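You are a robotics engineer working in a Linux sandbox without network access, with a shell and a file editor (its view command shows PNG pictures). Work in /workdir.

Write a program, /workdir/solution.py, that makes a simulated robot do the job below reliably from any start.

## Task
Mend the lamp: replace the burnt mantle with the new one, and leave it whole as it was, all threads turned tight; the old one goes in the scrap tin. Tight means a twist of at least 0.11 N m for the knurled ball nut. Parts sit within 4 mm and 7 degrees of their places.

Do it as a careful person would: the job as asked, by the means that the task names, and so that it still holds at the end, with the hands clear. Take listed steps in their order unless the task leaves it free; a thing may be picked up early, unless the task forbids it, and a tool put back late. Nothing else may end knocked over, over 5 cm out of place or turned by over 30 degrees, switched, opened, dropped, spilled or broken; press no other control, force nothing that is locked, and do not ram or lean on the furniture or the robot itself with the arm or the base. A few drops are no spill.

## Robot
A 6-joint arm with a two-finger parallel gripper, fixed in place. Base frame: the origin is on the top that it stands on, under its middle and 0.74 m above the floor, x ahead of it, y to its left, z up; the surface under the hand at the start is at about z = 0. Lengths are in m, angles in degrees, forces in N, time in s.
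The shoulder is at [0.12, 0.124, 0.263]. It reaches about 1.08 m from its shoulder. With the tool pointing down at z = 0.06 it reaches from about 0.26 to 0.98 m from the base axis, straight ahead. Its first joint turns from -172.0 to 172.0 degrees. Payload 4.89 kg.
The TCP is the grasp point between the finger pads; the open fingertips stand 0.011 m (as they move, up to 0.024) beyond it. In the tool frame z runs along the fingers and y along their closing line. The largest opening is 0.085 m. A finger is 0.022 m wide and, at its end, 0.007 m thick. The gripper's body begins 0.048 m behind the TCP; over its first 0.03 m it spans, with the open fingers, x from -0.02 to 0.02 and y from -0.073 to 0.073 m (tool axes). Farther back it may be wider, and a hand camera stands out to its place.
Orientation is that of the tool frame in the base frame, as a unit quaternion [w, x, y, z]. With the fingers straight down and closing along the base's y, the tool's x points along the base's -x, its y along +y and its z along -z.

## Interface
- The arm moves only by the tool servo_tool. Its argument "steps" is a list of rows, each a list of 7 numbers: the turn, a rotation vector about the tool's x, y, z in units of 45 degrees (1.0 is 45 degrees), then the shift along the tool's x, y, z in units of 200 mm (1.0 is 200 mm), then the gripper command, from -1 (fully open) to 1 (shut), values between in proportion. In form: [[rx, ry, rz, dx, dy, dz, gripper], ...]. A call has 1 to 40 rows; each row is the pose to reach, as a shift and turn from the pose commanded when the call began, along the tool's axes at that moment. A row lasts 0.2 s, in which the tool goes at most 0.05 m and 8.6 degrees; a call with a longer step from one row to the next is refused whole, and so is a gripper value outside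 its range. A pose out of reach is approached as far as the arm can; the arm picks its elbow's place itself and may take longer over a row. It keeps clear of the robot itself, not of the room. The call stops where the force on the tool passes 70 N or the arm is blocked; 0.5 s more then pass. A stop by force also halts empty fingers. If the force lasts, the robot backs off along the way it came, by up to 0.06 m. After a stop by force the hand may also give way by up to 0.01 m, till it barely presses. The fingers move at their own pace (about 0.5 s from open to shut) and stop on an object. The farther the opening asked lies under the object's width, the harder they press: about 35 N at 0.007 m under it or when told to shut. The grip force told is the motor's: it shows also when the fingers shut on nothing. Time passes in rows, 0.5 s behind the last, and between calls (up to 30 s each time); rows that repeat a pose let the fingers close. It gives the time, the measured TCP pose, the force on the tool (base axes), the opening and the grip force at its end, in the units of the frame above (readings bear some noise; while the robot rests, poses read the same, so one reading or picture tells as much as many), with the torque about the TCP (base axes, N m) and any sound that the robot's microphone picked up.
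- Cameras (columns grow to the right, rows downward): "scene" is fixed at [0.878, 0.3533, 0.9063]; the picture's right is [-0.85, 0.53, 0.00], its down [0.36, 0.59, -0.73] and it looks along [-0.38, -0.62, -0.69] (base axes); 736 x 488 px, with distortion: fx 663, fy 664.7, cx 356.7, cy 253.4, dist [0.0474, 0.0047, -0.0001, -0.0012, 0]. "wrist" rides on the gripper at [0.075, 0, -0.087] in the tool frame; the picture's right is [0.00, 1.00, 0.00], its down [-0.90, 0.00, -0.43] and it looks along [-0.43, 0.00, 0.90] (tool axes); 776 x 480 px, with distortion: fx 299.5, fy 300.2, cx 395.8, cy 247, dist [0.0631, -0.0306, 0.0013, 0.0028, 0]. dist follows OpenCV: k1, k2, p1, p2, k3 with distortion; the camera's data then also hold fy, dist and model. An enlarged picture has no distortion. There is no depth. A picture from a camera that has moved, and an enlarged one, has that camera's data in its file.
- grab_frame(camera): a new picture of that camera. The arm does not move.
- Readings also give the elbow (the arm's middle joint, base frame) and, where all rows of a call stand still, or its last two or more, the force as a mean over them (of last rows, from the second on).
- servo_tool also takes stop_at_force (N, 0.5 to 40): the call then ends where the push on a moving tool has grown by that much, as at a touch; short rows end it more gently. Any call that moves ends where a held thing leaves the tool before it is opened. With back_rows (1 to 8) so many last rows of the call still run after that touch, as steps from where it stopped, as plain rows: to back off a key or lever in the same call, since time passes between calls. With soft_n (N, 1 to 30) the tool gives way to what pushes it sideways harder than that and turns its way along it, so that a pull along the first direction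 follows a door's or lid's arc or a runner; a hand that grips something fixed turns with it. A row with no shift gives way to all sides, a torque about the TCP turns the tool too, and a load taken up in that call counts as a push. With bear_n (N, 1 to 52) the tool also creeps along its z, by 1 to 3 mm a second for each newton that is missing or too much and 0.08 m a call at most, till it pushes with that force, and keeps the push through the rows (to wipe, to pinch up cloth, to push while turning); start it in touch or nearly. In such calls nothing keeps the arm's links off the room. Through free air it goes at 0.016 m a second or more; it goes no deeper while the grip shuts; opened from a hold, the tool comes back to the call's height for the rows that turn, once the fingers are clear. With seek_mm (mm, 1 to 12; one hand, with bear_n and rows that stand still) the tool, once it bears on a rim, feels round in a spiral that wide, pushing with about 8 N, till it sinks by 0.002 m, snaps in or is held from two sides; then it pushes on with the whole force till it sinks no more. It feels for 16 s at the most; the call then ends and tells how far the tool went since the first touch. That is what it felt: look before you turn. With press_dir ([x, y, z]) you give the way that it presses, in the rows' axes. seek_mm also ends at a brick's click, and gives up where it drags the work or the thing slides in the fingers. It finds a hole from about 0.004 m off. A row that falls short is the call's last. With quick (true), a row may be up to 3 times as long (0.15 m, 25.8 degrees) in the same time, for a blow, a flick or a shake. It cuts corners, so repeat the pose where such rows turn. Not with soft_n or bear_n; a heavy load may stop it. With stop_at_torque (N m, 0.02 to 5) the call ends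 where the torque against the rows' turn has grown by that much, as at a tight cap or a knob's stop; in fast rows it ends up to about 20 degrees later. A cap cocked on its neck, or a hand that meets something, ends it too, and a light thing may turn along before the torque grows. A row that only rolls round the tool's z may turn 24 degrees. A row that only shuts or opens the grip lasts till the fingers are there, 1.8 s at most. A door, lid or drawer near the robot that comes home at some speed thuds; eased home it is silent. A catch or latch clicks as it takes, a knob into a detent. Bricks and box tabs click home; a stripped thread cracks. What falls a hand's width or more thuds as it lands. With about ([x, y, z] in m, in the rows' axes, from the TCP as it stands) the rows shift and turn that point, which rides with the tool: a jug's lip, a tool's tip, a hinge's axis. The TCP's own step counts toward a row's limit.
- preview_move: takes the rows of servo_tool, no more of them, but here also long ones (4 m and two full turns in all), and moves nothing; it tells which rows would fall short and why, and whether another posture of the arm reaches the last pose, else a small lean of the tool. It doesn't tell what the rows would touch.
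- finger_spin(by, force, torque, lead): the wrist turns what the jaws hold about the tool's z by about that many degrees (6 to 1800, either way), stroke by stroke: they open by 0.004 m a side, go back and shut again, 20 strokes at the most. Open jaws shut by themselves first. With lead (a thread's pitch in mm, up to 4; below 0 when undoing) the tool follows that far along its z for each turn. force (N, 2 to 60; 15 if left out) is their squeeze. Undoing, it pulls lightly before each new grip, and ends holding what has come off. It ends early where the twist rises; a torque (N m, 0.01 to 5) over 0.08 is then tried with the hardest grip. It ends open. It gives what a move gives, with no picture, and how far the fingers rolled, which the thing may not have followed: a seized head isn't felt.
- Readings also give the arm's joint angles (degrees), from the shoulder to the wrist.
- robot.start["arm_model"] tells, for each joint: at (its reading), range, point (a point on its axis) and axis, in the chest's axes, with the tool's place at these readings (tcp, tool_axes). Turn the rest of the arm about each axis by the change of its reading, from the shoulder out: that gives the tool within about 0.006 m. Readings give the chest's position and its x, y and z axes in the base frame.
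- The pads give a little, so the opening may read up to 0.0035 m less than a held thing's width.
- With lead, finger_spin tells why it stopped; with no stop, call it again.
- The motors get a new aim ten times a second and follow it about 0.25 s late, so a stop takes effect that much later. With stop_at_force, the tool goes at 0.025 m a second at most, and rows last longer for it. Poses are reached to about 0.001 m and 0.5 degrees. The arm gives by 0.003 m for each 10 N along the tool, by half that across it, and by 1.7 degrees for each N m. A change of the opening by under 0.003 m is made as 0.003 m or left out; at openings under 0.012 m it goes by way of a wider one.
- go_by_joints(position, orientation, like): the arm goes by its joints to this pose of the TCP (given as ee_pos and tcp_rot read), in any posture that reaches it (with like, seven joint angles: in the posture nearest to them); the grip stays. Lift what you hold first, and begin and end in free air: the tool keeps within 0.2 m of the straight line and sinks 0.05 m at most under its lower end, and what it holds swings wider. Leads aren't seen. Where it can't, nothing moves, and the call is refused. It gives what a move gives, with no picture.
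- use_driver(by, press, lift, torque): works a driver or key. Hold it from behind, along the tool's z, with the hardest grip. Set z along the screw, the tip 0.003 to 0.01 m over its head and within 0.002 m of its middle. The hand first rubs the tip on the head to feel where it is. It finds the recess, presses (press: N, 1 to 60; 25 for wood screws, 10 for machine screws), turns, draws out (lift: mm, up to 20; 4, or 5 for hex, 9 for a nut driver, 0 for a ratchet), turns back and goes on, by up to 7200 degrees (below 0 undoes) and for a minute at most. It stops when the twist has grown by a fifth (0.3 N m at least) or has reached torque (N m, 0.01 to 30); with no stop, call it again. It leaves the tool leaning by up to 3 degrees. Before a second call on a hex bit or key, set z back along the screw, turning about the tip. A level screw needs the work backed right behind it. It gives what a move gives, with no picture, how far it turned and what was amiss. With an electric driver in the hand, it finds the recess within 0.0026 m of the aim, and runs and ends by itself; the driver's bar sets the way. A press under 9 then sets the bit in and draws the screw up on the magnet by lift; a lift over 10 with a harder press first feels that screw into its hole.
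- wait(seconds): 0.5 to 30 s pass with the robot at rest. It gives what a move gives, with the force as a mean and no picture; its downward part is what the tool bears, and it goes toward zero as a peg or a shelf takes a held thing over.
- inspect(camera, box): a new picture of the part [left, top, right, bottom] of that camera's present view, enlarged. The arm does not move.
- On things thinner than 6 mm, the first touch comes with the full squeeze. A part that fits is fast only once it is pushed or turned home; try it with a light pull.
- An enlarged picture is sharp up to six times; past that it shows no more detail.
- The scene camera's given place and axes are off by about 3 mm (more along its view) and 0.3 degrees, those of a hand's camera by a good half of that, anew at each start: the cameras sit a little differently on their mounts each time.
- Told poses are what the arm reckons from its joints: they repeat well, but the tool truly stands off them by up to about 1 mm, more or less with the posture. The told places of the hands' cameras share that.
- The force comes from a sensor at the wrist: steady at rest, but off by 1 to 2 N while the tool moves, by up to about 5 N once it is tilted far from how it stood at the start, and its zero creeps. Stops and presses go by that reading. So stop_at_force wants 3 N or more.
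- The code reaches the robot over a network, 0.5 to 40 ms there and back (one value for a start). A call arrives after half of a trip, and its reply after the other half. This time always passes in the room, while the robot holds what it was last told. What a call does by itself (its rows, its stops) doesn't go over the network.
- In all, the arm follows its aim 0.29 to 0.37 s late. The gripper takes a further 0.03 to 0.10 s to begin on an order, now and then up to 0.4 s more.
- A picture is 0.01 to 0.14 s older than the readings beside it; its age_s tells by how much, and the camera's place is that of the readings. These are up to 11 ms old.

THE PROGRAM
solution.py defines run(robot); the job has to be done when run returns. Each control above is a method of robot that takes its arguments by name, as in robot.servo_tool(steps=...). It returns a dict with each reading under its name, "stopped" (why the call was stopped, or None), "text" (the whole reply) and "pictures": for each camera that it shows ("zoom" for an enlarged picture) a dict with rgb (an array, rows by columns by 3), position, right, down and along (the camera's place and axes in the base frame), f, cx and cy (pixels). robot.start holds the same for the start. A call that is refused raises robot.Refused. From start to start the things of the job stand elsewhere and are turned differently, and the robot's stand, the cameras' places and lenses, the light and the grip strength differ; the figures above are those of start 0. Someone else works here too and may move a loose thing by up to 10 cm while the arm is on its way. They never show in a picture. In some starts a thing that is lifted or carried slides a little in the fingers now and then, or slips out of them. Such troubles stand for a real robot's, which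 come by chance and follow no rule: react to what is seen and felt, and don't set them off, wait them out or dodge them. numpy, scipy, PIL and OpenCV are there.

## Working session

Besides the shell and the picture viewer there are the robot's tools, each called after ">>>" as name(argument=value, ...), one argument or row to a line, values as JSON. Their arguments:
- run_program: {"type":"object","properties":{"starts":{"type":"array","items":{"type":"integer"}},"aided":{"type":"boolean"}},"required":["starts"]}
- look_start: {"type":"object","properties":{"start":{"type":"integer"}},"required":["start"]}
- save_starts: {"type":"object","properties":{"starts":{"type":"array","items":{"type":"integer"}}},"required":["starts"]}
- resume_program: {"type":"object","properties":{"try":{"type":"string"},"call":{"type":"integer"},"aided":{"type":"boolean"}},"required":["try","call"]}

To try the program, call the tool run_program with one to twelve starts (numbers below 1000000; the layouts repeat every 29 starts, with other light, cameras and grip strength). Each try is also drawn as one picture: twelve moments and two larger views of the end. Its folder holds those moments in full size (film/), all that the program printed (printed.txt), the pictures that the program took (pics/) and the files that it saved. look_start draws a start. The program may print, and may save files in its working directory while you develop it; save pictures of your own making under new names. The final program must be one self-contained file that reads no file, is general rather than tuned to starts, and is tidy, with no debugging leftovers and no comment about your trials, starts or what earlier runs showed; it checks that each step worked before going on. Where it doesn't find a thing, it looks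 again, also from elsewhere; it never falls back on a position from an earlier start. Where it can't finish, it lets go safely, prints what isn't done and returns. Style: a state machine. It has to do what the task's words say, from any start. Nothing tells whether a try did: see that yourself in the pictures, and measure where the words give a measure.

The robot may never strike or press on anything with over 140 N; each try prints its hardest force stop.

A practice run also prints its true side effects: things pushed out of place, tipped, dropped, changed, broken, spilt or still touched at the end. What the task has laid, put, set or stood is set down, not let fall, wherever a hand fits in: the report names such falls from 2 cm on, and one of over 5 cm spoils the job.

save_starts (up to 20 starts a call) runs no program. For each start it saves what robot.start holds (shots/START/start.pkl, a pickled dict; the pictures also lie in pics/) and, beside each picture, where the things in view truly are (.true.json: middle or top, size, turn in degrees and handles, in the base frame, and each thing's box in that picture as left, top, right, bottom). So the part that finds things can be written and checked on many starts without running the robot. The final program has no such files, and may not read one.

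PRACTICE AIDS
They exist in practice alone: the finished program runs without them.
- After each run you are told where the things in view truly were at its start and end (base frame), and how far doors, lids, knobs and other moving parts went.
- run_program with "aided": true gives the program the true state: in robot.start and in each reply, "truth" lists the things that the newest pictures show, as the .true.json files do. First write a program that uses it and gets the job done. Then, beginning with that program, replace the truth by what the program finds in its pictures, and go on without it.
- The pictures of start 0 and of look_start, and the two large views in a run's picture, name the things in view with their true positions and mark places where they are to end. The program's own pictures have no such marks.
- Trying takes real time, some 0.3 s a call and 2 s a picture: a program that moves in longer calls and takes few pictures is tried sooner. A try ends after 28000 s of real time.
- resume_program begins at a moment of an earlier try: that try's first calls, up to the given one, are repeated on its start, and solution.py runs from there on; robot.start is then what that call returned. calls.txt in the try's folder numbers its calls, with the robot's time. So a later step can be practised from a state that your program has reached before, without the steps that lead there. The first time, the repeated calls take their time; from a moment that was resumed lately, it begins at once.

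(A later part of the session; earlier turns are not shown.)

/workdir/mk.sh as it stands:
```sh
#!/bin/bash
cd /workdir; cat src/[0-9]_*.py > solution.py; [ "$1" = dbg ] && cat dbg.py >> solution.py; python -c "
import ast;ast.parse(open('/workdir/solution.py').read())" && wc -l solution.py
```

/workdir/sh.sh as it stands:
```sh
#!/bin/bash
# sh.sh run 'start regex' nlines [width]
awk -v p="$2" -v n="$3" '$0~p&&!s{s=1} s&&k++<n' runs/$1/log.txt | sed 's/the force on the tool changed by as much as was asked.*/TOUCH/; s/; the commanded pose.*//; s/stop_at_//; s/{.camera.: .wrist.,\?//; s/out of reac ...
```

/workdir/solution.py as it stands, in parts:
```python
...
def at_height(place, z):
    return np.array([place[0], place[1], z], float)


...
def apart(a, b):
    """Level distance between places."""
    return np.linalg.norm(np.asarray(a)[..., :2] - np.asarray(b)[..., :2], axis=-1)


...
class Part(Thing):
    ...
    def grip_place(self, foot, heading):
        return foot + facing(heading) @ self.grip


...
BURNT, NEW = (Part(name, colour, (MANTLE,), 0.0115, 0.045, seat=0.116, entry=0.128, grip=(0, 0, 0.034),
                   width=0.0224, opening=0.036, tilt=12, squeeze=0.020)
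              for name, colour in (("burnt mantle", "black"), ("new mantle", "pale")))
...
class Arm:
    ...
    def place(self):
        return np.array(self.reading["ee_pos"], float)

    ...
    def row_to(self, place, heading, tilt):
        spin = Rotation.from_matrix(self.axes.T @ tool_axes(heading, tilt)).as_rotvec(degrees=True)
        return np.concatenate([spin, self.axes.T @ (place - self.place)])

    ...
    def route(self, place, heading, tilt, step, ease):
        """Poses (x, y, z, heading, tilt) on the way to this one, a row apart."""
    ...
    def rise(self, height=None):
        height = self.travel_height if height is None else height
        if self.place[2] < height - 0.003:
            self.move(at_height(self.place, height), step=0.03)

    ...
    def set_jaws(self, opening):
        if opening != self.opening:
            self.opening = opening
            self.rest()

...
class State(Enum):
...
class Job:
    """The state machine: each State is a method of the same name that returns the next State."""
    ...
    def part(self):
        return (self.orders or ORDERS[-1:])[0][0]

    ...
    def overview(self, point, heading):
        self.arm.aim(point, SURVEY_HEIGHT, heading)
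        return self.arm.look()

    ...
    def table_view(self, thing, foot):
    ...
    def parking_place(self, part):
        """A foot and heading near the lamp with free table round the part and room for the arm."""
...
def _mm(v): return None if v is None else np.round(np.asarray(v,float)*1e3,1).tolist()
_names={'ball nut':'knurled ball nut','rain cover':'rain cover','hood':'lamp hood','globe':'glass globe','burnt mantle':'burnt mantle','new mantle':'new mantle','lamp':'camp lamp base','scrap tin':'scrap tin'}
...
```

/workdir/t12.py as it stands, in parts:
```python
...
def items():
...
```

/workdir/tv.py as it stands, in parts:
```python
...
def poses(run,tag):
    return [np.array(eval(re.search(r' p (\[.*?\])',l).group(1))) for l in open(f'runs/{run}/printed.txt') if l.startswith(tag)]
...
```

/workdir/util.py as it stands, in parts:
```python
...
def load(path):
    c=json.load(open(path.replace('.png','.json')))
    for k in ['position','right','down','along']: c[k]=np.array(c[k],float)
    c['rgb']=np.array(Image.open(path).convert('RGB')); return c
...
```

```bash
cd /workdir && for s in 1 2 3 4 5 6 7 8 9 14 22; do echo "start $s: $(grep -c '^== ' runs/013_start$s/log.txt) states; $(grep -B8 '== locate ball nut' runs/013_start$s/log.txt | tail -9 | grep -o 'Tz [-0-9.]*' | tr '\n' ' ')"; done; grep '^== ' runs/013_start22/log.txt | awk '{print $2,$3,$4,$(NF-4),$(NF-2)}' | tr '\n' ';'
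```

```text
start 1: 49 states; Tz 0.14 Tz 0.17 Tz 0.17 Tz 0.18 Tz 0.21 Tz 0.21 Tz 0.01 Tz 0.0 
start 2: 49 states; Tz 0.14 Tz 0.16 Tz 0.16 Tz 0.17 Tz 0.2 Tz 0.2 Tz -0.01 Tz -0.02 
start 3: 49 states; Tz 0.14 Tz 0.1 Tz 0.14 Tz 0.22 Tz 0.22 Tz 0.21 Tz 0.02 Tz -0.01 
start 4: 49 states; Tz 0.05 Tz 0.05 Tz 0.15 Tz 0.16 Tz 0.17 Tz 0.18 Tz 0.01 Tz -0.01 
start 5: 52 states; Tz 0.06 Tz 0.13 Tz 0.16 Tz 0.13 Tz 0.18 Tz 0.17 Tz -0.02 Tz 0.01 
start 6: 51 states; Tz 0.14 Tz 0.17 Tz 0.18 Tz 0.2 Tz 0.22 Tz 0.22 Tz 0.03 Tz 0.02 
start 7: 49 states; Tz -0.01 Tz 0.13 Tz 0.14 Tz 0.15 Tz 0.18 Tz 0.18 Tz -0.02 Tz -0.02 
start 8: 49 states; Tz 0.11 Tz 0.14 Tz 0.13 Tz 0.16 Tz 0.18 Tz 0.18 Tz 0.0 Tz 0.0 
start 9: 49 states; Tz 0.15 Tz 0.16 Tz 0.16 Tz 0.18 Tz 0.21 Tz 0.2 Tz 0.0 Tz -0.01 
start 14: 49 states; Tz 0.01 Tz 0.11 Tz 0.13 Tz 0.17 Tz 0.18 Tz 0.18 Tz 0.0 Tz 0.0 
start 22: 49 states; Tz 0.13 Tz 0.16 Tz 0.16 Tz 0.17 Tz 0.2 Tz 0.21 Tz 0.02 Tz -0.01 
find_lamp ball nut 0 0.0;survey ball nut 0 0.0;locate ball nut 13 19.1;unscrew ball nut 16 29.4;park ball nut 51 104.1;next_order ball nut 61 130.9;locate rain cover 61 130.9;pick rain cover 64 134.4;park rain cover 72 147.6;next_order rain cover 81 173.1;locate hood call 81 173.1;pick hood call 84 176.6;park hood call 92 193.0;next_order hood call 101 219.1;locate globe call 101 219.1;pick globe call 104 223.0;park globe call 112 239.3;next_order globe call 122 266.0;locate burnt mantle 122 266.0;pick burnt mantle 125 269.8;discard burnt mantle 133 288.6;next_order burnt mantle 149 317.0;locate new mantle 149 317.0;pick new mantle 155 332.6;seat new mantle 162 345.5;locate new mantle 176 369.3;next_order new mantle 179 371.7;locate globe call 179 371.7;pick globe call 183 375.9;seat globe call 191 396.0;locate globe call 240 459.2;next_order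 globe call 243 462.3;locate hood call 243 462.3;pick hood call 248 475.5;seat hood call 256 489.9;locate hood call 270 512.7;next_order hood call 273 514.9;locate rain cover 273 514.9;pick rain cover 278 528.3;seat rain cover 286 541.3;locate rain cover 315 575.5;next_order rain cover 318 577.8;locate ball nut 318 577.8;pick ball nut 323 590.8;seat ball nut 331 604.1;screw ball nut 341 618.3;locate ball nut 385 707.9;next_order ball nut 388 710.1;withdraw ball nut 388 710.1;
```

```bash
cd /workdir && sed -n '775,800p' runs/012_start4/log.txt | cut -c1-210; echo; sed -n '476,500p' runs/012_start5/log.txt | cut -c1-210; grep '^== \|^!!' runs/012_start4/log.txt | awk '{print $2,$3,$4}' | tr '\n' ';' | cut -c1-3000
```

```text
   #507 t 946.5 n 3  [458.1, -268.3, 107.0] j6 101.0 F [-1.9, -1.1, -0.9] Tz 0.01 w 0.0698 0.0
   #508 t 950.0 n 6 {'stop_at_force': 6} [457.2, -269.5, 40.9] j6 100.8 F [-0.9, -1.1, 0.3] Tz 0.02 w 0.0698 0.1
   #509 t 951.1 n 2  [457.6, -268.8, 41.2] j6 101.0 F [-1.4, -1.1, 0.1] Tz 0.02 w 0.0698 0.1
   #510 t 952.4 n 2  [457.7, -268.9, 41.2] j6 100.8 F [-1.7, -1.1, 0.1] Tz 0.01 w 0.0511 20.8
   #511 t 954.0 n 5 {'stop_at_force': 8} [457.3, -269.1, 50.7] j6 100.8 F [-1.6, -0.9, -1.7] Tz -0.01 w 0.0511 21.2
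   #512 t 956.9 n 11  [456.9, -268.6, 326.5] j6 100.8 F [-2.1, -0.9, -1.5] Tz 0.0 w 0.0511 21.0
== seat hood call 512 t 956.9 wall 1501
 stance hood -151 wanted -151 room 0.070
   #514 t 958.5 n 8  [569.8, -387.8, 326.1] j6 101.8 F [-2.0, -1.1, 0.2] Tz 0.01 w 0.0 13.2 heard: thud stopped in row 5: the held thing left the tool; the commanded pose is now the measured one
!!  Setback('it left the fingers')
== recover hood call 514 t 958.5 wall 1504
   #515 t 960.0 n 2  [569.9, -387.8, 325.9] j6 101.8 F [-2.2, -0.7, 0.2] Tz 0.01 w 0.0698 0.1
== locate hood call 515 t 960.0 wall 1506
 stance hood -151 wanted -151 room 0.011
   #517 t 961.3 n 3  [531.6, -409.2, 310.4] j6 97.8 F [-1.0, -0.4, -0.5] Tz 0.0 w 0.0698 0.0
   #518 t 970.3 n 15 {'stop_at_force': 6} [531.0, -408.7, 108.1] j6 97.8 F [-2.6, -0.8, -0.4] Tz 0.02 w 0.0698 0.1
   #519 t 971.4 n 2  [531.0, -408.7, 108.3] j6 97.8 F [-2.6, -0.7, -0.4] Tz 0.01 w 0.0698 0.0
  #520 inspect {'camera': 'wrist', 'box': [47, 0, 745, 432]} wall 1519
  match hood [(0.99, 1.0), (0.35, 1.0), (0.37, 1.0), (0.31, 1.0)]
 stance hood -151 wanted -151 room 0.002
   #522 t 972.7 n 2  [505.3, -395.2, 108.3] j6 96.8 F [-1.4, -1.1, -0.1] Tz -0.01 w 0.0698 0.0
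   #523 t 973.8 n 2  [504.2, -393.6, 107.9] j6 96.5 F [-2.1, -0.9, 0.1] Tz 0.01 w 0.0698 0.0
  #524 inspect {'camera': 'wrist', 'box': [47, 0, 745, 432]} wall 1525
  match hood [(1.0, 1.0), (0.28, 1.0), (0.34, 1.0), (0.35, 1.0)]
 on table hood [542.7, -372.9, 0.0] ('T', [0.542, -0.374, 0.017], 114.0, 0, [0.0, 0.033])
== pick hood call 524 t 973.8 wall 1525

  match hood [(0.58, 0.67), (0.98, 0.67)]
 hold hood True off nominal [0.5, 0.3, -9.6] lean [-0.8, -0.0] centre [657.8, -313.9, 297.0] ('T', [0.658, -0.314, 0.297], 153.0, 1, [0.28, 0.315])
  match lamp [(0.36, 0.0), (0.41, 0.0), (0.37, 0.0), (0.45, 0.0)]
  match lamp [(0.55, 1.0), (0.57, 1.0), (0.55, 1.0), (0.55, 1.0)]
 lamp False [584.1, -388.3, 0.0] ('T', [0.583, -0.388, 0.118], 145.0, 0, [0.0, 0.236])
   #312 t 596.3 n 2  [658.1, -314.3, 335.2] j6 -84.1 F [-1.1, 0.1, -1.3] Tz 0.0 w 0.0511 23.1
   #313 t 597.9 n 12  [633.2, -354.9, 362.2] j6 -52.1 F [-1.6, -0.3, 0.2] Tz 0.0 w 0.0 13.5 heard: thud stopped in row 5: the held thing left the tool; the commanded pose is now the measured one
!!  Setback('it left the fingers')
== recover hood call 313 t 597.9 wall 950
   #314 t 599.4 n 2  [633.2, -355.0, 362.1] j6 -52.0 F [-1.5, -0.5, 0.2] Tz 0.01 w 0.0703 0.0
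== locate hood call 314 t 599.4 wall 951
!!  Setback('the arm has no room to get at it')
== recover hood call 314 t 599.4 wall 951
== locate hood call 314 t 599.4 wall 951
!!  Setback('the arm has no room to get at it')
== recover hood call 314 t 599.4 wall 951
== locate hood call 314 t 599.4 wall 951
!!  Setback('the arm has no room to get at it')
== recover hood call 314 t 599.4 wall 951
== locate hood call 314 t 599.4 wall 951
!!  Setback('the arm has no room to get at it')
== recover hood call 314 t 599.4 wall 951
== locate hood call 314 t 599.4 wall 951
!!  Setback('the arm has no room to get at it')
== recover hood call 314 t 599.4 wall 951
find_lamp ball nut;survey ball nut;locate ball nut;unscrew ball nut;park ball nut;next_order ball nut;locate rain cover;pick rain cover;park rain cover;next_order rain cover;locate hood call;pick hood call;park hood call;next_order hood call;locate globe call;pick globe call;park globe call;Setback('the arm fell;recover globe call;park globe call;Setback('the arm fell;recover globe call;park globe call;next_order globe call;locate burnt mantle;pick burnt mantle;discard burnt mantle;next_order burnt mantle;locate new mantle;pick new mantle;seat new mantle;locate new mantle;pick new mantle;seat new mantle;locate new mantle;next_order new mantle;locate globe call;pick globe call;seat globe call;Setback('it does not;recover globe call;park globe call;locate globe call;pick globe call;seat globe call;locate globe call;next_order globe call;locate hood call;pick hood call;seat hood call;Setback('the lamp is;recover hood call;park hood call;locate hood call;pick hood call;seat hood call;Setback('the lamp is;recover hood call;park hood call;locate hood call;pick hood call;seat hood call;Setback('the lamp is;recover hood call;park hood call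;locate hood call;pick hood call;seat hood call;Setback('it left the;recover hood call;locate hood call;pick hood call;seat hood call;Setback('the lamp is;recover hood call;park hood call;locate hood call;pick hood call;seat hood call;Setback('the lamp is;recover hood call;park hood call;give_up hood call;withdraw hood call;
```

```bash
cd /workdir && ./sh.sh 013_start22 '== seat globe' 62 170; ./sh.sh 013_start22 '== seat rain' 42 170
```

```text
== seat globe call 191 t 396.0 wall 405
 stance globe 67 turned -66.58594587989 room 0.070
   #193 t 399.8 n 14  [758.2, 29.8, 387.1] j6 -60.1 F [0.7, 0.4, -0.8] Tz -0.04 w 0.0056 41.7
   #194 t 400.9 n 2  [758.2, 29.5, 387.1] j6 -60.1 F [0.7, 0.1, -0.9] Tz -0.06 w 0.0056 42.1
  #195 inspect  'box': [0, 19, 698, 451]} wall 413
 hold globe True off nominal [-0.5, -0.1, -0.1] lean [-0.3, 0.5] centre [800.6, 4.9, 340.0] ('T', [0.8, 0.005, 0.341], -121.0, 1, [0.295, 0.387])
  match lamp [(0.33, 0.0)]
  match lamp [(0.38, 0.0), (0.38, 0.0), (0.37, 0.0), (0.36, 0.0), (0.33, 0.0), (0.33, 0.0), (0.27, 0.0), (0.25, 0.0)]
  match lamp [(0.49, 1.0)]
  match lamp [(0.59, 1.0), (0.72, 1.0), (0.58, 1.0), (0.57, 1.0), (0.46, 1.0), (0.47, 1.0), (0.52, 1.0), (0.55, 1.0)]
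 lamp True [647.4, -224.0, 0.0] ('T', [0.648, -0.224, 0.118], -117.0, 0, [0.0, 0.236])
 stance globe 67 turned -66.58594587989 room 0.070
   #197 t 403.7 n 8  [603.6, -199.1, 386.8] j6 -85.2 F [0.8, 1.0, -1.4] Tz -0.04 w 0.0052 40.9
   #198 t 411.6 n 13 {'force': 6} [604.0, -199.9, 212.5] j6 -85.1 F [0.4, 0.7, -1.0] Tz -0.01 w 0.0052 40.7
   #199 t 412.7 n 2  [605.0, -198.9, 211.3] j6 -85.3 F [0.6, 0.5, -1.3] Tz -0.04 w 0.0052 40.5
   #200 t 413.8 n 2  [604.8, -199.3, 206.9] j6 -85.0 F [1.1, 1.0, -1.6] Tz -0.06 w 0.0052 40.0
   #201 t 414.7 n 1  [604.8, -199.3, 207.0] j6 -85.1 F [1.0, 0.9, -1.2] Tz -0.05 w 0.0052 41.2
   #202 t 415.6 n 1  [604.8, -199.3, 207.0] j6 -85.1 F [1.2, 1.0, -1.4] Tz -0.07 w 0.0052 40.7
   #203 t 418.3 n 15 {'force': 4} [604.4, -199.1, 195.4] j6 -85.0 F [0.8, 0.7, 0.7] Tz -0.03 w 0.0052 40.4 stopped in row 11: TOUCH
   #204 t 419.2 n 1  [604.4, -199.1, 195.4] j6 -85.0 F [0.6, 0.8, 0.7] Tz -0.03 w 0.0052 40.7
   #205 t 420.1 n 1  [604.4, -199.1, 195.4] j6 -85.0 F [0.8, 1.1, 0.6] Tz -0.04 w 0.0052 41.2
   #206 t 421.2 n 2  [604.5, -199.0, 196.1] j6 -85.1 F [1.0, 0.7, -0.5] Tz -0.08 w 0.0052 40.4
   #207 t 422.4 n 8 {'force': 4} [604.6, -198.9, 195.5] j6 -85.0 F [0.8, 0.5, 0.6] Tz -0.06 w 0.0052 41.2 stopped in row 4: TOUCH
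   #208 t 423.4 n 1  [604.5, -198.8, 195.6] j6 -85.0 F [0.9, 0.5, 0.7] Tz -0.06 w 0.0052 40.9
   #209 t 424.3 n 1  [604.5, -198.8, 195.6] j6 -85.0 F [1.0, 0.4, 0.5] Tz -0.09 w 0.0052 40.3
   #210 t 425.4 n 2  [604.8, -200.0, 195.9] j6 -85.2 F [0.1, 0.7, -1.5] Tz -0.01 w 0.0052 40.4
   #211 t 426.6 n 8 {'force': 4} [604.7, -199.6, 195.6] j6 -85.1 F [0.2, 0.5, -1.5] Tz -0.02 w 0.0052 40.7 stopped in row 4: TOUCH
   #212 t 427.5 n 1  [604.7, -199.6, 195.6] j6 -85.1 F [0.3, 0.3, -0.4] Tz -0.01 w 0.0052 40.7
   #213 t 428.4 n 1  [604.7, -199.6, 195.6] j6 -85.1 F [0.6, 0.3, -0.4] Tz -0.05 w 0.0052 41.0
   #214 t 429.6 n 2  [604.6, -199.7, 196.1] j6 -85.1 F [0.6, 0.6, -1.8] Tz -0.05 w 0.0052 40.9
   #215 t 430.7 n 8 {'force': 4} [604.7, -199.6, 195.5] j6 -85.1 F [1.2, 0.5, 0.1] Tz -0.05 w 0.0052 41.2 stopped in row 3: TOUCH
   #216 t 431.6 n 1  [604.7, -199.6, 195.5] j6 -85.1 F [1.0, 0.2, 0.0] Tz -0.06 w 0.0052 41.1
   #217 t 432.6 n 1  [604.7, -199.6, 195.5] j6 -85.1 F [0.8, 0.6, 0.1] Tz -0.04 w 0.0052 40.5
   #218 t 433.7 n 2  [603.6, -200.1, 196.8] j6 -85.3 F [1.0, 0.7, 0.3] Tz -0.04 w 0.0052 41.1
   #219 t 435.0 n 3  [603.9, -199.5, 205.7] j6 -85.3 F [-0.1, 1.1, -1.8] Tz 0.04 w 0.0052 41.1
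   #220 t 436.1 n 2  [606.2, -196.9, 205.9] j6 -84.9 F [0.4, 0.7, -1.6] Tz -0.02 w 0.0052 40.7
   #221 t 437.0 n 1  [606.2, -197.0, 206.0] j6 -84.9 F [0.4, 1.2, -1.5] Tz 0.0 w 0.0052 41.0
   #222 t 437.9 n 1  [606.2, -197.0, 206.0] j6 -84.9 F [0.3, 0.9, -1.5] Tz 0.0 w 0.0052 40.5
   #223 t 440.9 n 15 {'force': 4} [606.1, -196.6, 192.6] j6 -84.9 F [0.3, 0.3, 0.3] Tz -0.01 w 0.0052 40.8 stopped in row 12: TOUCH
   #224 t 441.8 n 1  [606.1, -196.6, 192.6] j6 -84.9 F [0.4, 0.7, 0.3] Tz 0.0 w 0.0052 41.0
   #225 t 442.7 n 1  [606.1, -196.6, 192.6] j6 -84.9 F [0.6, 0.4, 0.6] Tz -0.02 w 0.0052 40.6
   #226 t 443.8 n 2  [606.0, -196.6, 193.1] j6 -84.9 F [0.7, 0.5, -1.1] Tz -0.05 w 0.0052 40.7
   #227 t 444.9 n 6 {'force': 4} [606.1, -196.5, 192.7] j6 -84.9 F [1.1, 0.7, 0.4] Tz -0.07 w 0.0052 40.8 stopped in row 3: TOUCH
   #228 t 445.8 n 1  [606.1, -196.5, 192.7] j6 -84.9 F [1.2, 0.6, 0.3] Tz -0.07 w 0.0052 40.5
   #229 t 446.7 n 1  [606.1, -196.5, 192.7] j6 -84.9 F [1.1, 0.7, 0.1] Tz -0.06 w 0.0052 40.5
   #230 t 447.8 n 2  [606.2, -196.5, 193.3] j6 -84.8 F [0.9, 0.9, -1.0] Tz -0.04 w 0.0052 41.0
   #231 t 449.0 n 6 {'force': 4} [606.4, -196.4, 192.8] j6 -84.8 F [0.6, 1.1, 0.9] Tz 0.01 w 0.0052 41.0 stopped in row 3: TOUCH
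   #232 t 449.9 n 1  [606.4, -196.4, 192.8] j6 -84.8 F [0.7, 1.0, 0.8] Tz 0.0 w 0.0052 40.4
   #233 t 450.8 n 1  [606.4, -196.4, 192.8] j6 -84.8 F [0.5, 1.0, 0.6] Tz 0.01 w 0.0052 40.7
   #234 t 451.9 n 2  [606.3, -197.0, 193.5] j6 -84.9 F [-0.3, 2.1, -0.5] Tz 0.04 w 0.0052 40.4
   #235 t 453.3 n 6 {'force': 4} [606.3, -196.5, 192.8] j6 -84.8 F [0.4, 1.4, 0.3] Tz 0.0 w 0.0052 40.7 stopped in row 4: TOUCH
   #236 t 454.2 n 1  [606.4, -196.8, 193.1] j6 -84.9 F [-0.8, 3.3, 1.1] Tz 0.02 w 0.0052 41.4
   #237 t 455.1 n 1  [606.4, -196.8, 193.1] j6 -85.0 F [-0.7, 3.4, 1.0] Tz 0.02 w 0.0052 40.7
   #238 t 456.2 n 2  [606.1, -196.6, 193.5] j6 -84.9 F [0.4, 0.8, 0.2] Tz -0.03 w 0.0052 40.8
   #239 t 457.5 n 2  [606.1, -196.6, 193.4] j6 -84.9 F [0.3, 0.7, 0.6] Tz -0.02 w 0.02 0.0
   #240 t 459.2 n 5  [605.6, -196.7, 310.0] j6 -85.1 F [0.3, 0.6, -0.1] Tz -0.01 w 0.02 0.0
== locate globe call 240 t 459.2 wall 470
   #241 t 461.1 n 6  [658.6, -199.4, 309.9] j6 -97.2 F [-1.8, 0.3, 0.2] Tz 0.0 w 0.02 0.1
   #242 t 462.3 n 2  [658.1, -198.5, 309.9] j6 -97.3 F [-1.5, 0.0, 0.5] Tz -0.01 w 0.02 0.1
  #243 inspect  'box': [222, 45, 570, 261]} wall 474
  match lamp [(0.07, 0.0)]
  match lamp [(0.19, 0.12), (0.11, 0.0), (0.2, 0.12), (0.19, 0.12), (0.21, 0.0), (0.16, 0.0), (0.21, 0.0), (0.19, 0.0)]
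== seat rain cover call 286 t 541.3 wall 532
 stance rain cover 97 turned -96.64727127711137 room 0.070
   #288 t 543.1 n 5  [640.1, -154.6, 326.4] j6 -124.4 F [-1.7, 0.8, 0.2] Tz 0.0 w 0.0227 42.9
   #289 t 544.2 n 2  [639.7, -153.3, 327.1] j6 -124.3 F [-0.9, 0.6, -0.1] Tz 0.0 w 0.0227 42.6
  #290 inspect  'box': [64, 0, 728, 410]} wall 537
 hold rain cover True off nominal [-0.6, 0.3, 0.4] lean [-0.0, -0.1] centre [639.5, -153.9, 303.2] ('T', [0.64, -0.154, 0.304], -118.0, 0, [0.295, 0.312])
  match lamp [(1.0, 1.0)]
  match lamp [(1.0, 1.0), (0.83, 1.0), (0.22, 1.0), (0.22, 1.0), (0.22, 1.0), (0.19, 1.0), (0.16, 1.0), (0.2, 1.0)]
  match lamp [(0.3, 0.0)]
  match lamp [(0.41, 0.0), (0.4, 0.0), (0.32, 0.0), (0.36, 0.0), (0.34, 0.0), (0.35, 0.0), (0.3, 0.0), (0.38, 0.0)]
 lamp True [647.6, -223.6, 0.0] ('T', [0.648, -0.224, 0.118], -117.0, 0, [0.0, 0.236])
 stance rain cover 97 turned -96.64727127711137 room 0.070
   #292 t 546.0 n 3  [647.1, -223.1, 327.1] j6 -129.7 F [-0.6, 1.4, 0.6] Tz 0.01 w 0.0227 42.8
   #293 t 548.7 n 4 {'force': 6} [649.0, -222.8, 282.1] j6 -129.6 F [-0.7, 0.4, -0.2] Tz 0.04 w 0.0227 43.3
   #294 t 549.8 n 2  [647.2, -223.5, 282.6] j6 -129.7 F [-0.8, 0.5, 0.1] Tz 0.03 w 0.0227 43.1
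   #295 t 550.9 n 2  [647.7, -223.1, 275.8] j6 -129.7 F [-1.3, 1.0, 0.5] Tz 0.0 w 0.0227 42.9
   #296 t 551.8 n 1  [647.8, -223.1, 275.9] j6 -129.7 F [-1.2, 0.8, 0.3] Tz 0.0 w 0.0227 42.9
   #297 t 552.7 n 1  [647.8, -223.1, 275.9] j6 -129.7 F [-1.4, 0.9, 0.6] Tz 0.0 w 0.0227 42.7
   #298 t 557.4 n 24 {'force': 4} [647.8, -223.3, 249.9] j6 -129.7 F [-0.5, 0.7, 1.7] Tz 0.02 w 0.0227 42.6 stopped in row 21: TOUCH
   #299 t 558.3 n 1  [647.8, -223.3, 249.9] j6 -129.7 F [-0.8, 0.6, 1.1] Tz 0.01 w 0.0227 42.3
   #300 t 559.2 n 1  [647.8, -223.3, 249.9] j6 -129.7 F [-0.9, 0.7, 1.2] Tz 0.01 w 0.0227 42.7
   #301 t 560.3 n 2  [647.8, -223.3, 249.9] j6 -129.7 F [-1.1, 0.8, 1.1] Tz 0.01 w 0.0227 42.9
   #302 t 561.6 n 7 {'force': 4} [648.1, -223.3, 249.9] j6 -129.7 F [-1.4, 0.6, 1.8] Tz 0.01 w 0.0227 43.0 stopped in row 4: TOUCH
   #303 t 562.5 n 1  [648.2, -223.3, 249.9] j6 -129.7 F [-1.4, 0.5, 1.3] Tz 0.01 w 0.0227 42.5
   #304 t 563.4 n 1  [648.2, -223.3, 249.9] j6 -129.7 F [-1.4, 0.6, 1.2] Tz 0.01 w 0.0227 42.5
   #305 t 564.5 n 2  [647.7, -222.8, 250.0] j6 -129.7 F [-1.4, 0.0, 0.1] Tz 0.01 w 0.0227 43.1
   #306 t 565.8 n 7 {'force': 4} [647.7, -222.9, 249.8] j6 -129.7 F [-0.7, 0.6, 1.3] Tz 0.01 w 0.0227 42.6 stopped in row 4: TOUCH
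   #307 t 566.7 n 1  [647.7, -222.8, 249.8] j6 -129.7 F [-0.7, 0.3, 0.7] Tz 0.01 w 0.0227 42.7
   #308 t 567.6 n 1  [647.7, -222.8, 249.8] j6 -129.7 F [-0.7, 0.5, 0.8] Tz 0.01 w 0.0227 43.2
   #309 t 568.7 n 2  [648.2, -223.9, 249.9] j6 -129.6 F [-0.9, 0.3, 0.7] Tz 0.01 w 0.0227 43.1
   #310 t 570.0 n 7 {'force': 4} [648.3, -223.9, 249.9] j6 -129.6 F [-0.6, -0.1, 1.2] Tz 0.0 w 0.0227 42.7 stopped in row 4: TOUCH
   #311 t 570.9 n 1  [648.2, -223.9, 249.9] j6 -129.6 F [-1.0, 0.1, 0.9] Tz 0.0 w 0.0227 42.9
   #312 t 571.8 n 1  [648.2, -223.9, 249.9] j6 -129.6 F [-0.9, 0.2, 0.9] Tz 0.01 w 0.0227 43.1
   #313 t 572.9 n 2  [648.4, -223.7, 249.8] j6 -129.7 F [-3.3, -0.1, 1.1] Tz 0.02 w 0.0227 43.2
   #314 t 574.2 n 2  [649.3, -223.4, 250.7] j6 -129.6 F [-0.6, 0.6, 0.5] Tz 0.01 w 0.04 0.1
   #315 t 575.5 n 3  [648.1, -223.7, 310.1] j6 -129.7 F [-0.7, 0.7, 0.4] Tz 0.01 w 0.04 0.1
== locate rain cover call 315 t 575.5 wall 580
   #316 t 576.7 n 2  [643.6, -187.0, 309.8] j6 -127.1 F [-0.4, 0.1, 0.5] Tz 0.01 w 0.04 0.0
   #317 t 577.8 n 2  [643.6, -187.0, 309.8] j6 -127.0 F [-1.1, 0.3, 0.5] Tz 0.0 w 0.04 0.2
  #318 inspect  'box': [184, 16, 609, 279]} wall 583
  match lamp [(1.0, 1.0)]
  match lamp [(1.0, 1.0), (0.09, 1.0), (0.08, 1.0), (0.17, 1.0), (0.1, 1.0), (0.09, 1.0), (0.14, 1.0), (0.11, 1.0)]
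```

```bash
cd /workdir && grep -n ' on lamp\| hold ' runs/013_start22/log.txt | cut -c1-200; ./sh.sh 013_start22 '== seat hood' 24 170
```

```text
33: on lamp ball nut [647.5, -224.0, 231.6] ('T', [0.648, -0.224, 0.242], -117.0, 0, [0.231, 0.252])
94: on lamp rain cover [647.3, -224.1, 214.0] ('T', [0.648, -0.224, 0.222], -117.0, 0, [0.214, 0.231])
127: on lamp hood [647.4, -224.0, 180.7] ('T', [0.648, -0.224, 0.198], -117.0, 0, [0.181, 0.214])
160: on lamp globe [647.3, -224.1, 98.3] ('T', [0.648, -0.224, 0.143], -117.0, 0, [0.098, 0.188])
195: on lamp burnt mantle [636.6, -245.1, 116.0] ('T', [0.637, -0.245, 0.139], -117.0, 0, [0.116, 0.161])
211: hold burnt mantle True off nominal [-0.8, 0.1, 0.0] lean [-0.1, 0.1] centre [901.8, -254.4, 120.9] ('T', [0.903, -0.255, 0.121], -148.0, 0, [0.099, 0.144])
247: hold new mantle True off nominal [-0.5, 0.0, 0.1] lean [0.2, 0.1] centre [646.5, -225.8, 317.1] ('T', [0.647, -0.226, 0.317], -4.0, 0, [0.295, 0.34])
275: on lamp new mantle [636.1, -245.1, 116.0] ('T', [0.636, -0.245, 0.139], -4.0, 0, [0.116, 0.161])
298: hold globe True off nominal [-0.5, -0.1, -0.1] lean [-0.3, 0.5] centre [800.6, 4.9, 340.0] ('T', [0.8, 0.005, 0.341], -121.0, 1, [0.295, 0.387])
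359: on lamp globe [647.4, -222.9, 98.3] ('T', [0.648, -0.223, 0.143], -123.0, 0, [0.098, 0.188])
383: hold hood True off nominal [0.7, 0.4, -0.3] lean [-0.6, -0.3] centre [689.8, -126.7, 311.3] ('T', [0.69, -0.127, 0.311], -113.0, 1, [0.294, 0.329])
409: on lamp hood [647.7, -223.6, 180.6] ('T', [0.648, -0.224, 0.198], -113.0, 0, [0.181, 0.214])
433: hold rain cover True off nominal [-0.6, 0.3, 0.4] lean [-0.0, -0.1] centre [639.5, -153.9, 303.2] ('T', [0.64, -0.154, 0.304], -118.0, 0, [0.295, 0.312])
474: on lamp rain cover [648.4, -224.2, 214.2] ('T', [0.649, -0.224, 0.222], -119.0, 0, [0.214, 0.231])
497: hold ball nut True off nominal [0.6, 0.3, -0.6] lean [0.3, -0.0] centre [620.6, -187.1, 305.0] ('T', [0.621, -0.187, 0.305], 18.0, 0, [0.294, 0.316])
565: on lamp ball nut [648.2, -223.6, 231.3] ('T', [0.648, -0.224, 0.242], 129.0, 0, [0.231, 0.252])
== seat hood call 256 t 489.9 wall 492
 stance hood 67 turned -66.58528743941869 room 0.070
   #258 t 492.0 n 6  [688.7, -128.0, 335.6] j6 -90.1 F [-0.7, 0.7, -1.3] Tz 0.01 w 0.0512 42.6
   #259 t 493.1 n 2  [689.9, -127.3, 335.6] j6 -90.0 F [-0.4, 0.4, -0.9] Tz 0.01 w 0.0512 42.8
  #260 inspect  'box': [46, 0, 745, 432]} wall 497
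 hold hood True off nominal [0.7, 0.4, -0.3] lean [-0.6, -0.3] centre [689.8, -126.7, 311.3] ('T', [0.69, -0.127, 0.311], -113.0, 1, [0.294, 0.329])
  match lamp [(0.17, 0.0)]
  match lamp [(0.41, 0.0), (0.39, 0.0), (0.37, 0.0), (0.29, 0.0), (0.44, 0.0), (0.29, 0.0), (0.18, 0.0), (0.33, 0.0)]
  match lamp [(0.87, 1.0)]
  match lamp [(0.56, 1.0), (0.49, 1.0), (0.49, 1.0), (0.42, 1.0), (0.5, 1.0), (0.44, 1.0), (0.52, 1.0), (0.41, 1.0)]
 lamp True [647.4, -223.9, 0.0] ('T', [0.648, -0.224, 0.118], -117.0, 0, [0.0, 0.236])
 stance hood 67 turned -66.58528743941869 room 0.070
   #262 t 494.9 n 4  [647.3, -224.2, 336.2] j6 -99.5 F [-0.3, 0.7, -0.8] Tz 0.01 w 0.0512 42.7
   #263 t 498.3 n 6 {'force': 6} [647.2, -224.5, 273.7] j6 -99.5 F [-0.1, 1.0, -0.2] Tz 0.01 w 0.0512 42.3
   #264 t 499.4 n 2  [648.2, -224.3, 274.5] j6 -99.6 F [-0.8, 0.6, -0.4] Tz 0.02 w 0.0512 42.4
   #265 t 500.6 n 2  [648.1, -224.1, 268.4] j6 -99.5 F [-0.6, 0.7, -0.1] Tz 0.01 w 0.0512 42.2
   #266 t 501.5 n 1  [648.1, -224.1, 268.5] j6 -99.5 F [-0.6, 0.5, 0.1] Tz 0.01 w 0.0512 42.4
   #267 t 502.4 n 1  [648.1, -224.1, 268.5] j6 -99.5 F [-0.5, 0.7, -0.2] Tz 0.01 w 0.0512 42.4
   #268 t 509.9 n 35 {'force': 4} [647.3, -224.2, 221.6] j6 -99.7 F [-1.0, 0.2, 2.1] Tz 0.03 w 0.0512 42.8 stopped in row 35: TOUCH
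   #269 t 511.2 n 2  [647.3, -224.2, 221.6] j6 -99.7 F [-0.8, 0.0, 1.1] Tz 0.03 w 0.0709 0.1
   #270 t 512.7 n 4  [647.5, -224.1, 310.1] j6 -99.7 F [-0.8, 0.3, 0.8] Tz -0.01 w 0.0709 0.0
== locate hood call 270 t 512.7 wall 513
   #271 t 513.8 n 2  [662.1, -189.8, 310.0] j6 -96.4 F [-1.0, -0.3, 0.6] Tz 0.0 w 0.0709 0.1
   #272 t 514.9 n 2  [661.9, -190.1, 310.0] j6 -96.4 F [-1.0, -0.7, 0.2] Tz 0.0 w 0.0709 0.1
```

```bash
cd /workdir && python -c "
import pickle
P=pickle.load(open('runs/013_start10/poses.pkl','rb'))
for k,v in P[-1]['truth'].items(): print(v)
P=pickle.load(open('runs/012_start5/poses.pkl','rb'))
print(P[-1]['truth']['lamp hood'])
"; cat t9.py | head -30; cat util.py
```

```text
{'name': 'camp lamp base', 'centre': [0.611, -0.265, 0.118], 'size': [0.132, 0.132, 0.236], 'yaw': 163.0, 'tilt': 0, 'foot_top_z': [0.0, 0.236]}
{'name': 'white mantle', 'centre': [0.634, -0.272, 0.139], 'size': [0.023, 0.023, 0.045], 'yaw': 163.0, 'tilt': 0, 'foot_top_z': [0.116, 0.161]}
{'name': 'new mantle', 'centre': [0.588, -0.259, 0.139], 'size': [0.023, 0.023, 0.045], 'yaw': 102.0, 'tilt': 0, 'foot_top_z': [0.116, 0.161]}
{'name': 'glass globe', 'centre': [0.611, -0.265, 0.143], 'size': [0.102, 0.102, 0.09], 'yaw': 163.0, 'tilt': 0, 'foot_top_z': [0.098, 0.188]}
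{'name': 'lamp hood', 'centre': [0.611, -0.265, 0.198], 'size': [0.144, 0.144, 0.033], 'yaw': 159.0, 'tilt': 0, 'foot_top_z': [0.181, 0.214]}
{'name': 'rain cover', 'centre': [0.267, -0.121, 0.008], 'size': [0.08, 0.076, 0.016], 'yaw': 175.0, 'tilt': 0, 'foot_top_z': [0.0, 0.017]}
{'name': 'knurled ball nut', 'centre': [0.411, -0.246, 0.011], 'size': [0.023, 0.023, 0.021], 'yaw': -107.0, 'tilt': 0, 'foot_top_z': [0.0, 0.021]}
{'name': 'mantle scrap', 'top': [0.791, -0.352, 0.004], 'size': [0.104, 0.079], 'yaw': 143.0}
{'name': 'scrap tin', 'centre': [0.791, -0.352, 0.011], 'size': [0.11, 0.085, 0.022], 'yaw': 143.0, 'tilt': 0, 'foot_top_z': [0.0, 0.022]}
{'name': 'camp lamp leaflet', 'centre': [0.226, -0.554, 0.133], 'size': [0.42, 0.193, 0.265], 'yaw': 168.0, 'tilt': 0, 'foot_top_z': [0.0, 0.265]}
{'name': 'burnt mantle', 'centre': [0.79, -0.349, 0.027], 'size': [0.023, 0.023, 0.045], 'yaw': -92.0, 'tilt': 0, 'foot_top_z': [0.004, 0.049]}
{'name': 'olive camping chest', 'centre': [1.14, -0.615, 0.075], 'size': [0.268, 0.258, 0.15], 'yaw': -178.0, 'tilt': 0, 'foot_top_z': [0.0, 0.15]}
{'name': 'lamp hood', 'centre': [0.658, -0.314, 0.297], 'size': [0.144, 0.144, 0.033], 'yaw': 153.0, 'tilt': 1, 'foot_top_z': [0.28, 0.315]}
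from tv import *
def rview(run,k,mount=None):
    P=pickle.load(open(f'runs/{run}/poses.pkl','rb')); fs=sorted(f for f in glob.glob(f'runs/{run}/pics/*.png') if not os.path.basename(f).startswith('000'))
    p=P[k]; return View(load(fs[k]),p['tcp'],p['width'],p['mount'] if mount is None else mount),p,fs[k]
if __name__=='__main__':
  for run,L in (('010_start0',[.568,-.301,0]),('010_start5',[.583,-.388,0])):
    v,p,f=rview(run,1)
    for g in ring_guesses(v,CLOSED_LAMP,np.array(L),0.13)[:2]:
        for zs in (0.0003,0.004):
            m=fit(v,CLOSED_LAMP.outlines,g,reach=0.0012,shift=(.01,.01,zs)); print(f,zs,m.support,m.place*1e3)
import json,numpy as np,cv2
from PIL import Image
def load(path):
    c=json.load(open(path.replace('.png','.json')))
    for k in ['position','right','down','along']: c[k]=np.array(c[k],float)
    c['rgb']=np.array(Image.open(path).convert('RGB')); return c
def proj(c,P):
    d=np.array(P,float)-c['position']; z=d@c['along']
    x=(d@c['right'])/z; y=(d@c['down'])/z
    if 'dist' in c:
        k1,k2,p1,p2,k3=c['dist']; r=x*x+y*y; s=1+k1*r+k2*r*r
        x,y=x*s+2*p1*x*y+p2*(r+2*x*x), y*s+p1*(r+2*y*y)+2*p2*x*y
    return np.stack([c['cx']+c['f']*x, c['cy']+c.get('fy',c['f'])*y],-1)
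def ortho(c,L,r0,r1,z0,z1,s=8000):
    # resample onto the vertical plane through L that faces the camera
    d=np.array(L[:2])-c['position'][:2]; d/=np.linalg.norm(d); t=np.array([d[1],-d[0],0])
    r,z=np.meshgrid(np.arange(r0,r1,1/s),np.arange(z1,z0,-1/s))
    P=np.array([L[0],L[1],0])+r[...,None]*t+z[...,None]*np.array([0,0,1])
    uv=proj(c,P).astype(np.float32)
    im=cv2.remap(c['rgb'],uv[...,0],uv[...,1],cv2.INTER_CUBIC)
    im=np.clip(im*1.4,0,255).astype(np.uint8)
    for zz in range(int(np.ceil(z0*200)),int(z1*200)+1):
        y=int((z1-zz/200)*s); cv2.line(im,(0,y),(im.shape[1],y),(255,255,0),1) if zz%2==0 else cv2.line(im,(0,y),(40,y),(255,255,0),1)
        cv2.putText(im,str(zz*5),(2,y-2),0,0.4,(255,0,0),1)
    for rr in range(int(np.ceil(r0*100)),int(r1*100)+1):
        x=int((rr/100-r0)*s); cv2.line(im,(x,0),(x,im.shape[0]),(255,255,0),1); cv2.putText(im,str(rr*10),(x+2,12),0,0.4,(255,0,0),1)
    return im
```

View /workdir/runs/012_start5/film.png

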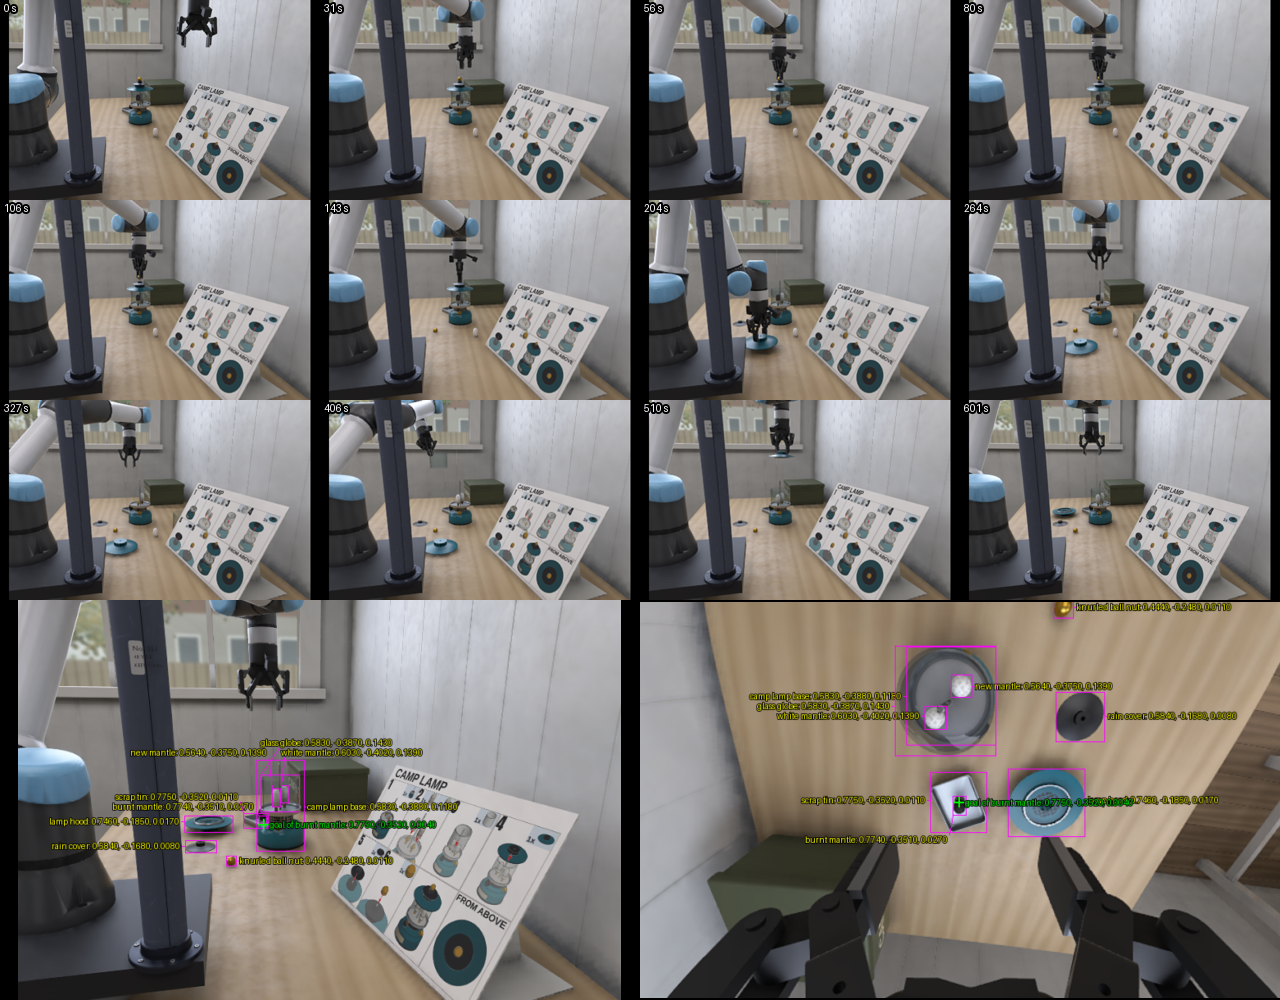

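```bash
cd /workdir && cat > exp_drop.py <<'E'

# ---- practice only: let each part fall during its carry and photograph where it lies
_rng=np.random.default_rng()
def _drop(s):
    arm=s.arm; part=arm.hold.part
    foot,heading=s.parking_place(part)
    poses=arm.route(at_height(part.grip_place(foot,heading),arm.place[2]),heading,arm.tilt,0.04,True)
    steps=arm.steps([arm.row_to(p[:3],*p[3:]) for p in poses]); steps+=[list(steps[-1]) for _ in range(3)]
    k=int(len(poses)*_rng.uniform(0.75,1.0))+1
    arm.opening=part.width+0.004
    for r in steps[k:]: r[6]=arm.steps([np.zeros(6)])[0][6]
    arm.reading=s.robot.servo_tool(steps=steps); arm.hold=None
    s.overview(foot,heading); s.robot.grab_frame(camera='scene'); _poses.append(dict(call=-_N[0],truth=dict(_truth),tcp=None,width=0,mount=arm.mount,hold=None))
    t=_truth[_names[part.name]]; c=np.array(t['centre'])
    print('DROP',part.name,'over',_mm(foot),'ends',t['centre'],'moved %.3f'%apart(c,foot),'tilt',t['tilt'],'yaw',t['yaw'],t['foot_top_z'],[l for l in arm.reading['text'].split('\n') if 'heard' in l])
    s.places[part]=at_height(c,0)
    if -0.01<c[2]<0.06:
        try:
            arm.set_jaws(part.opening); s.table_view(part,s.places[part]); arm.rise()
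        except Setback as e: print('view',e); arm.rise()
    if part is NEW: s.orders=[s.orders[0]]
    return State.NEXT_ORDER
Job.park=Job.discard=Job.seat=_drop
E
./mk.sh dbg; cat exp_drop.py >> solution.py
```

```text
1406 solution.py
```

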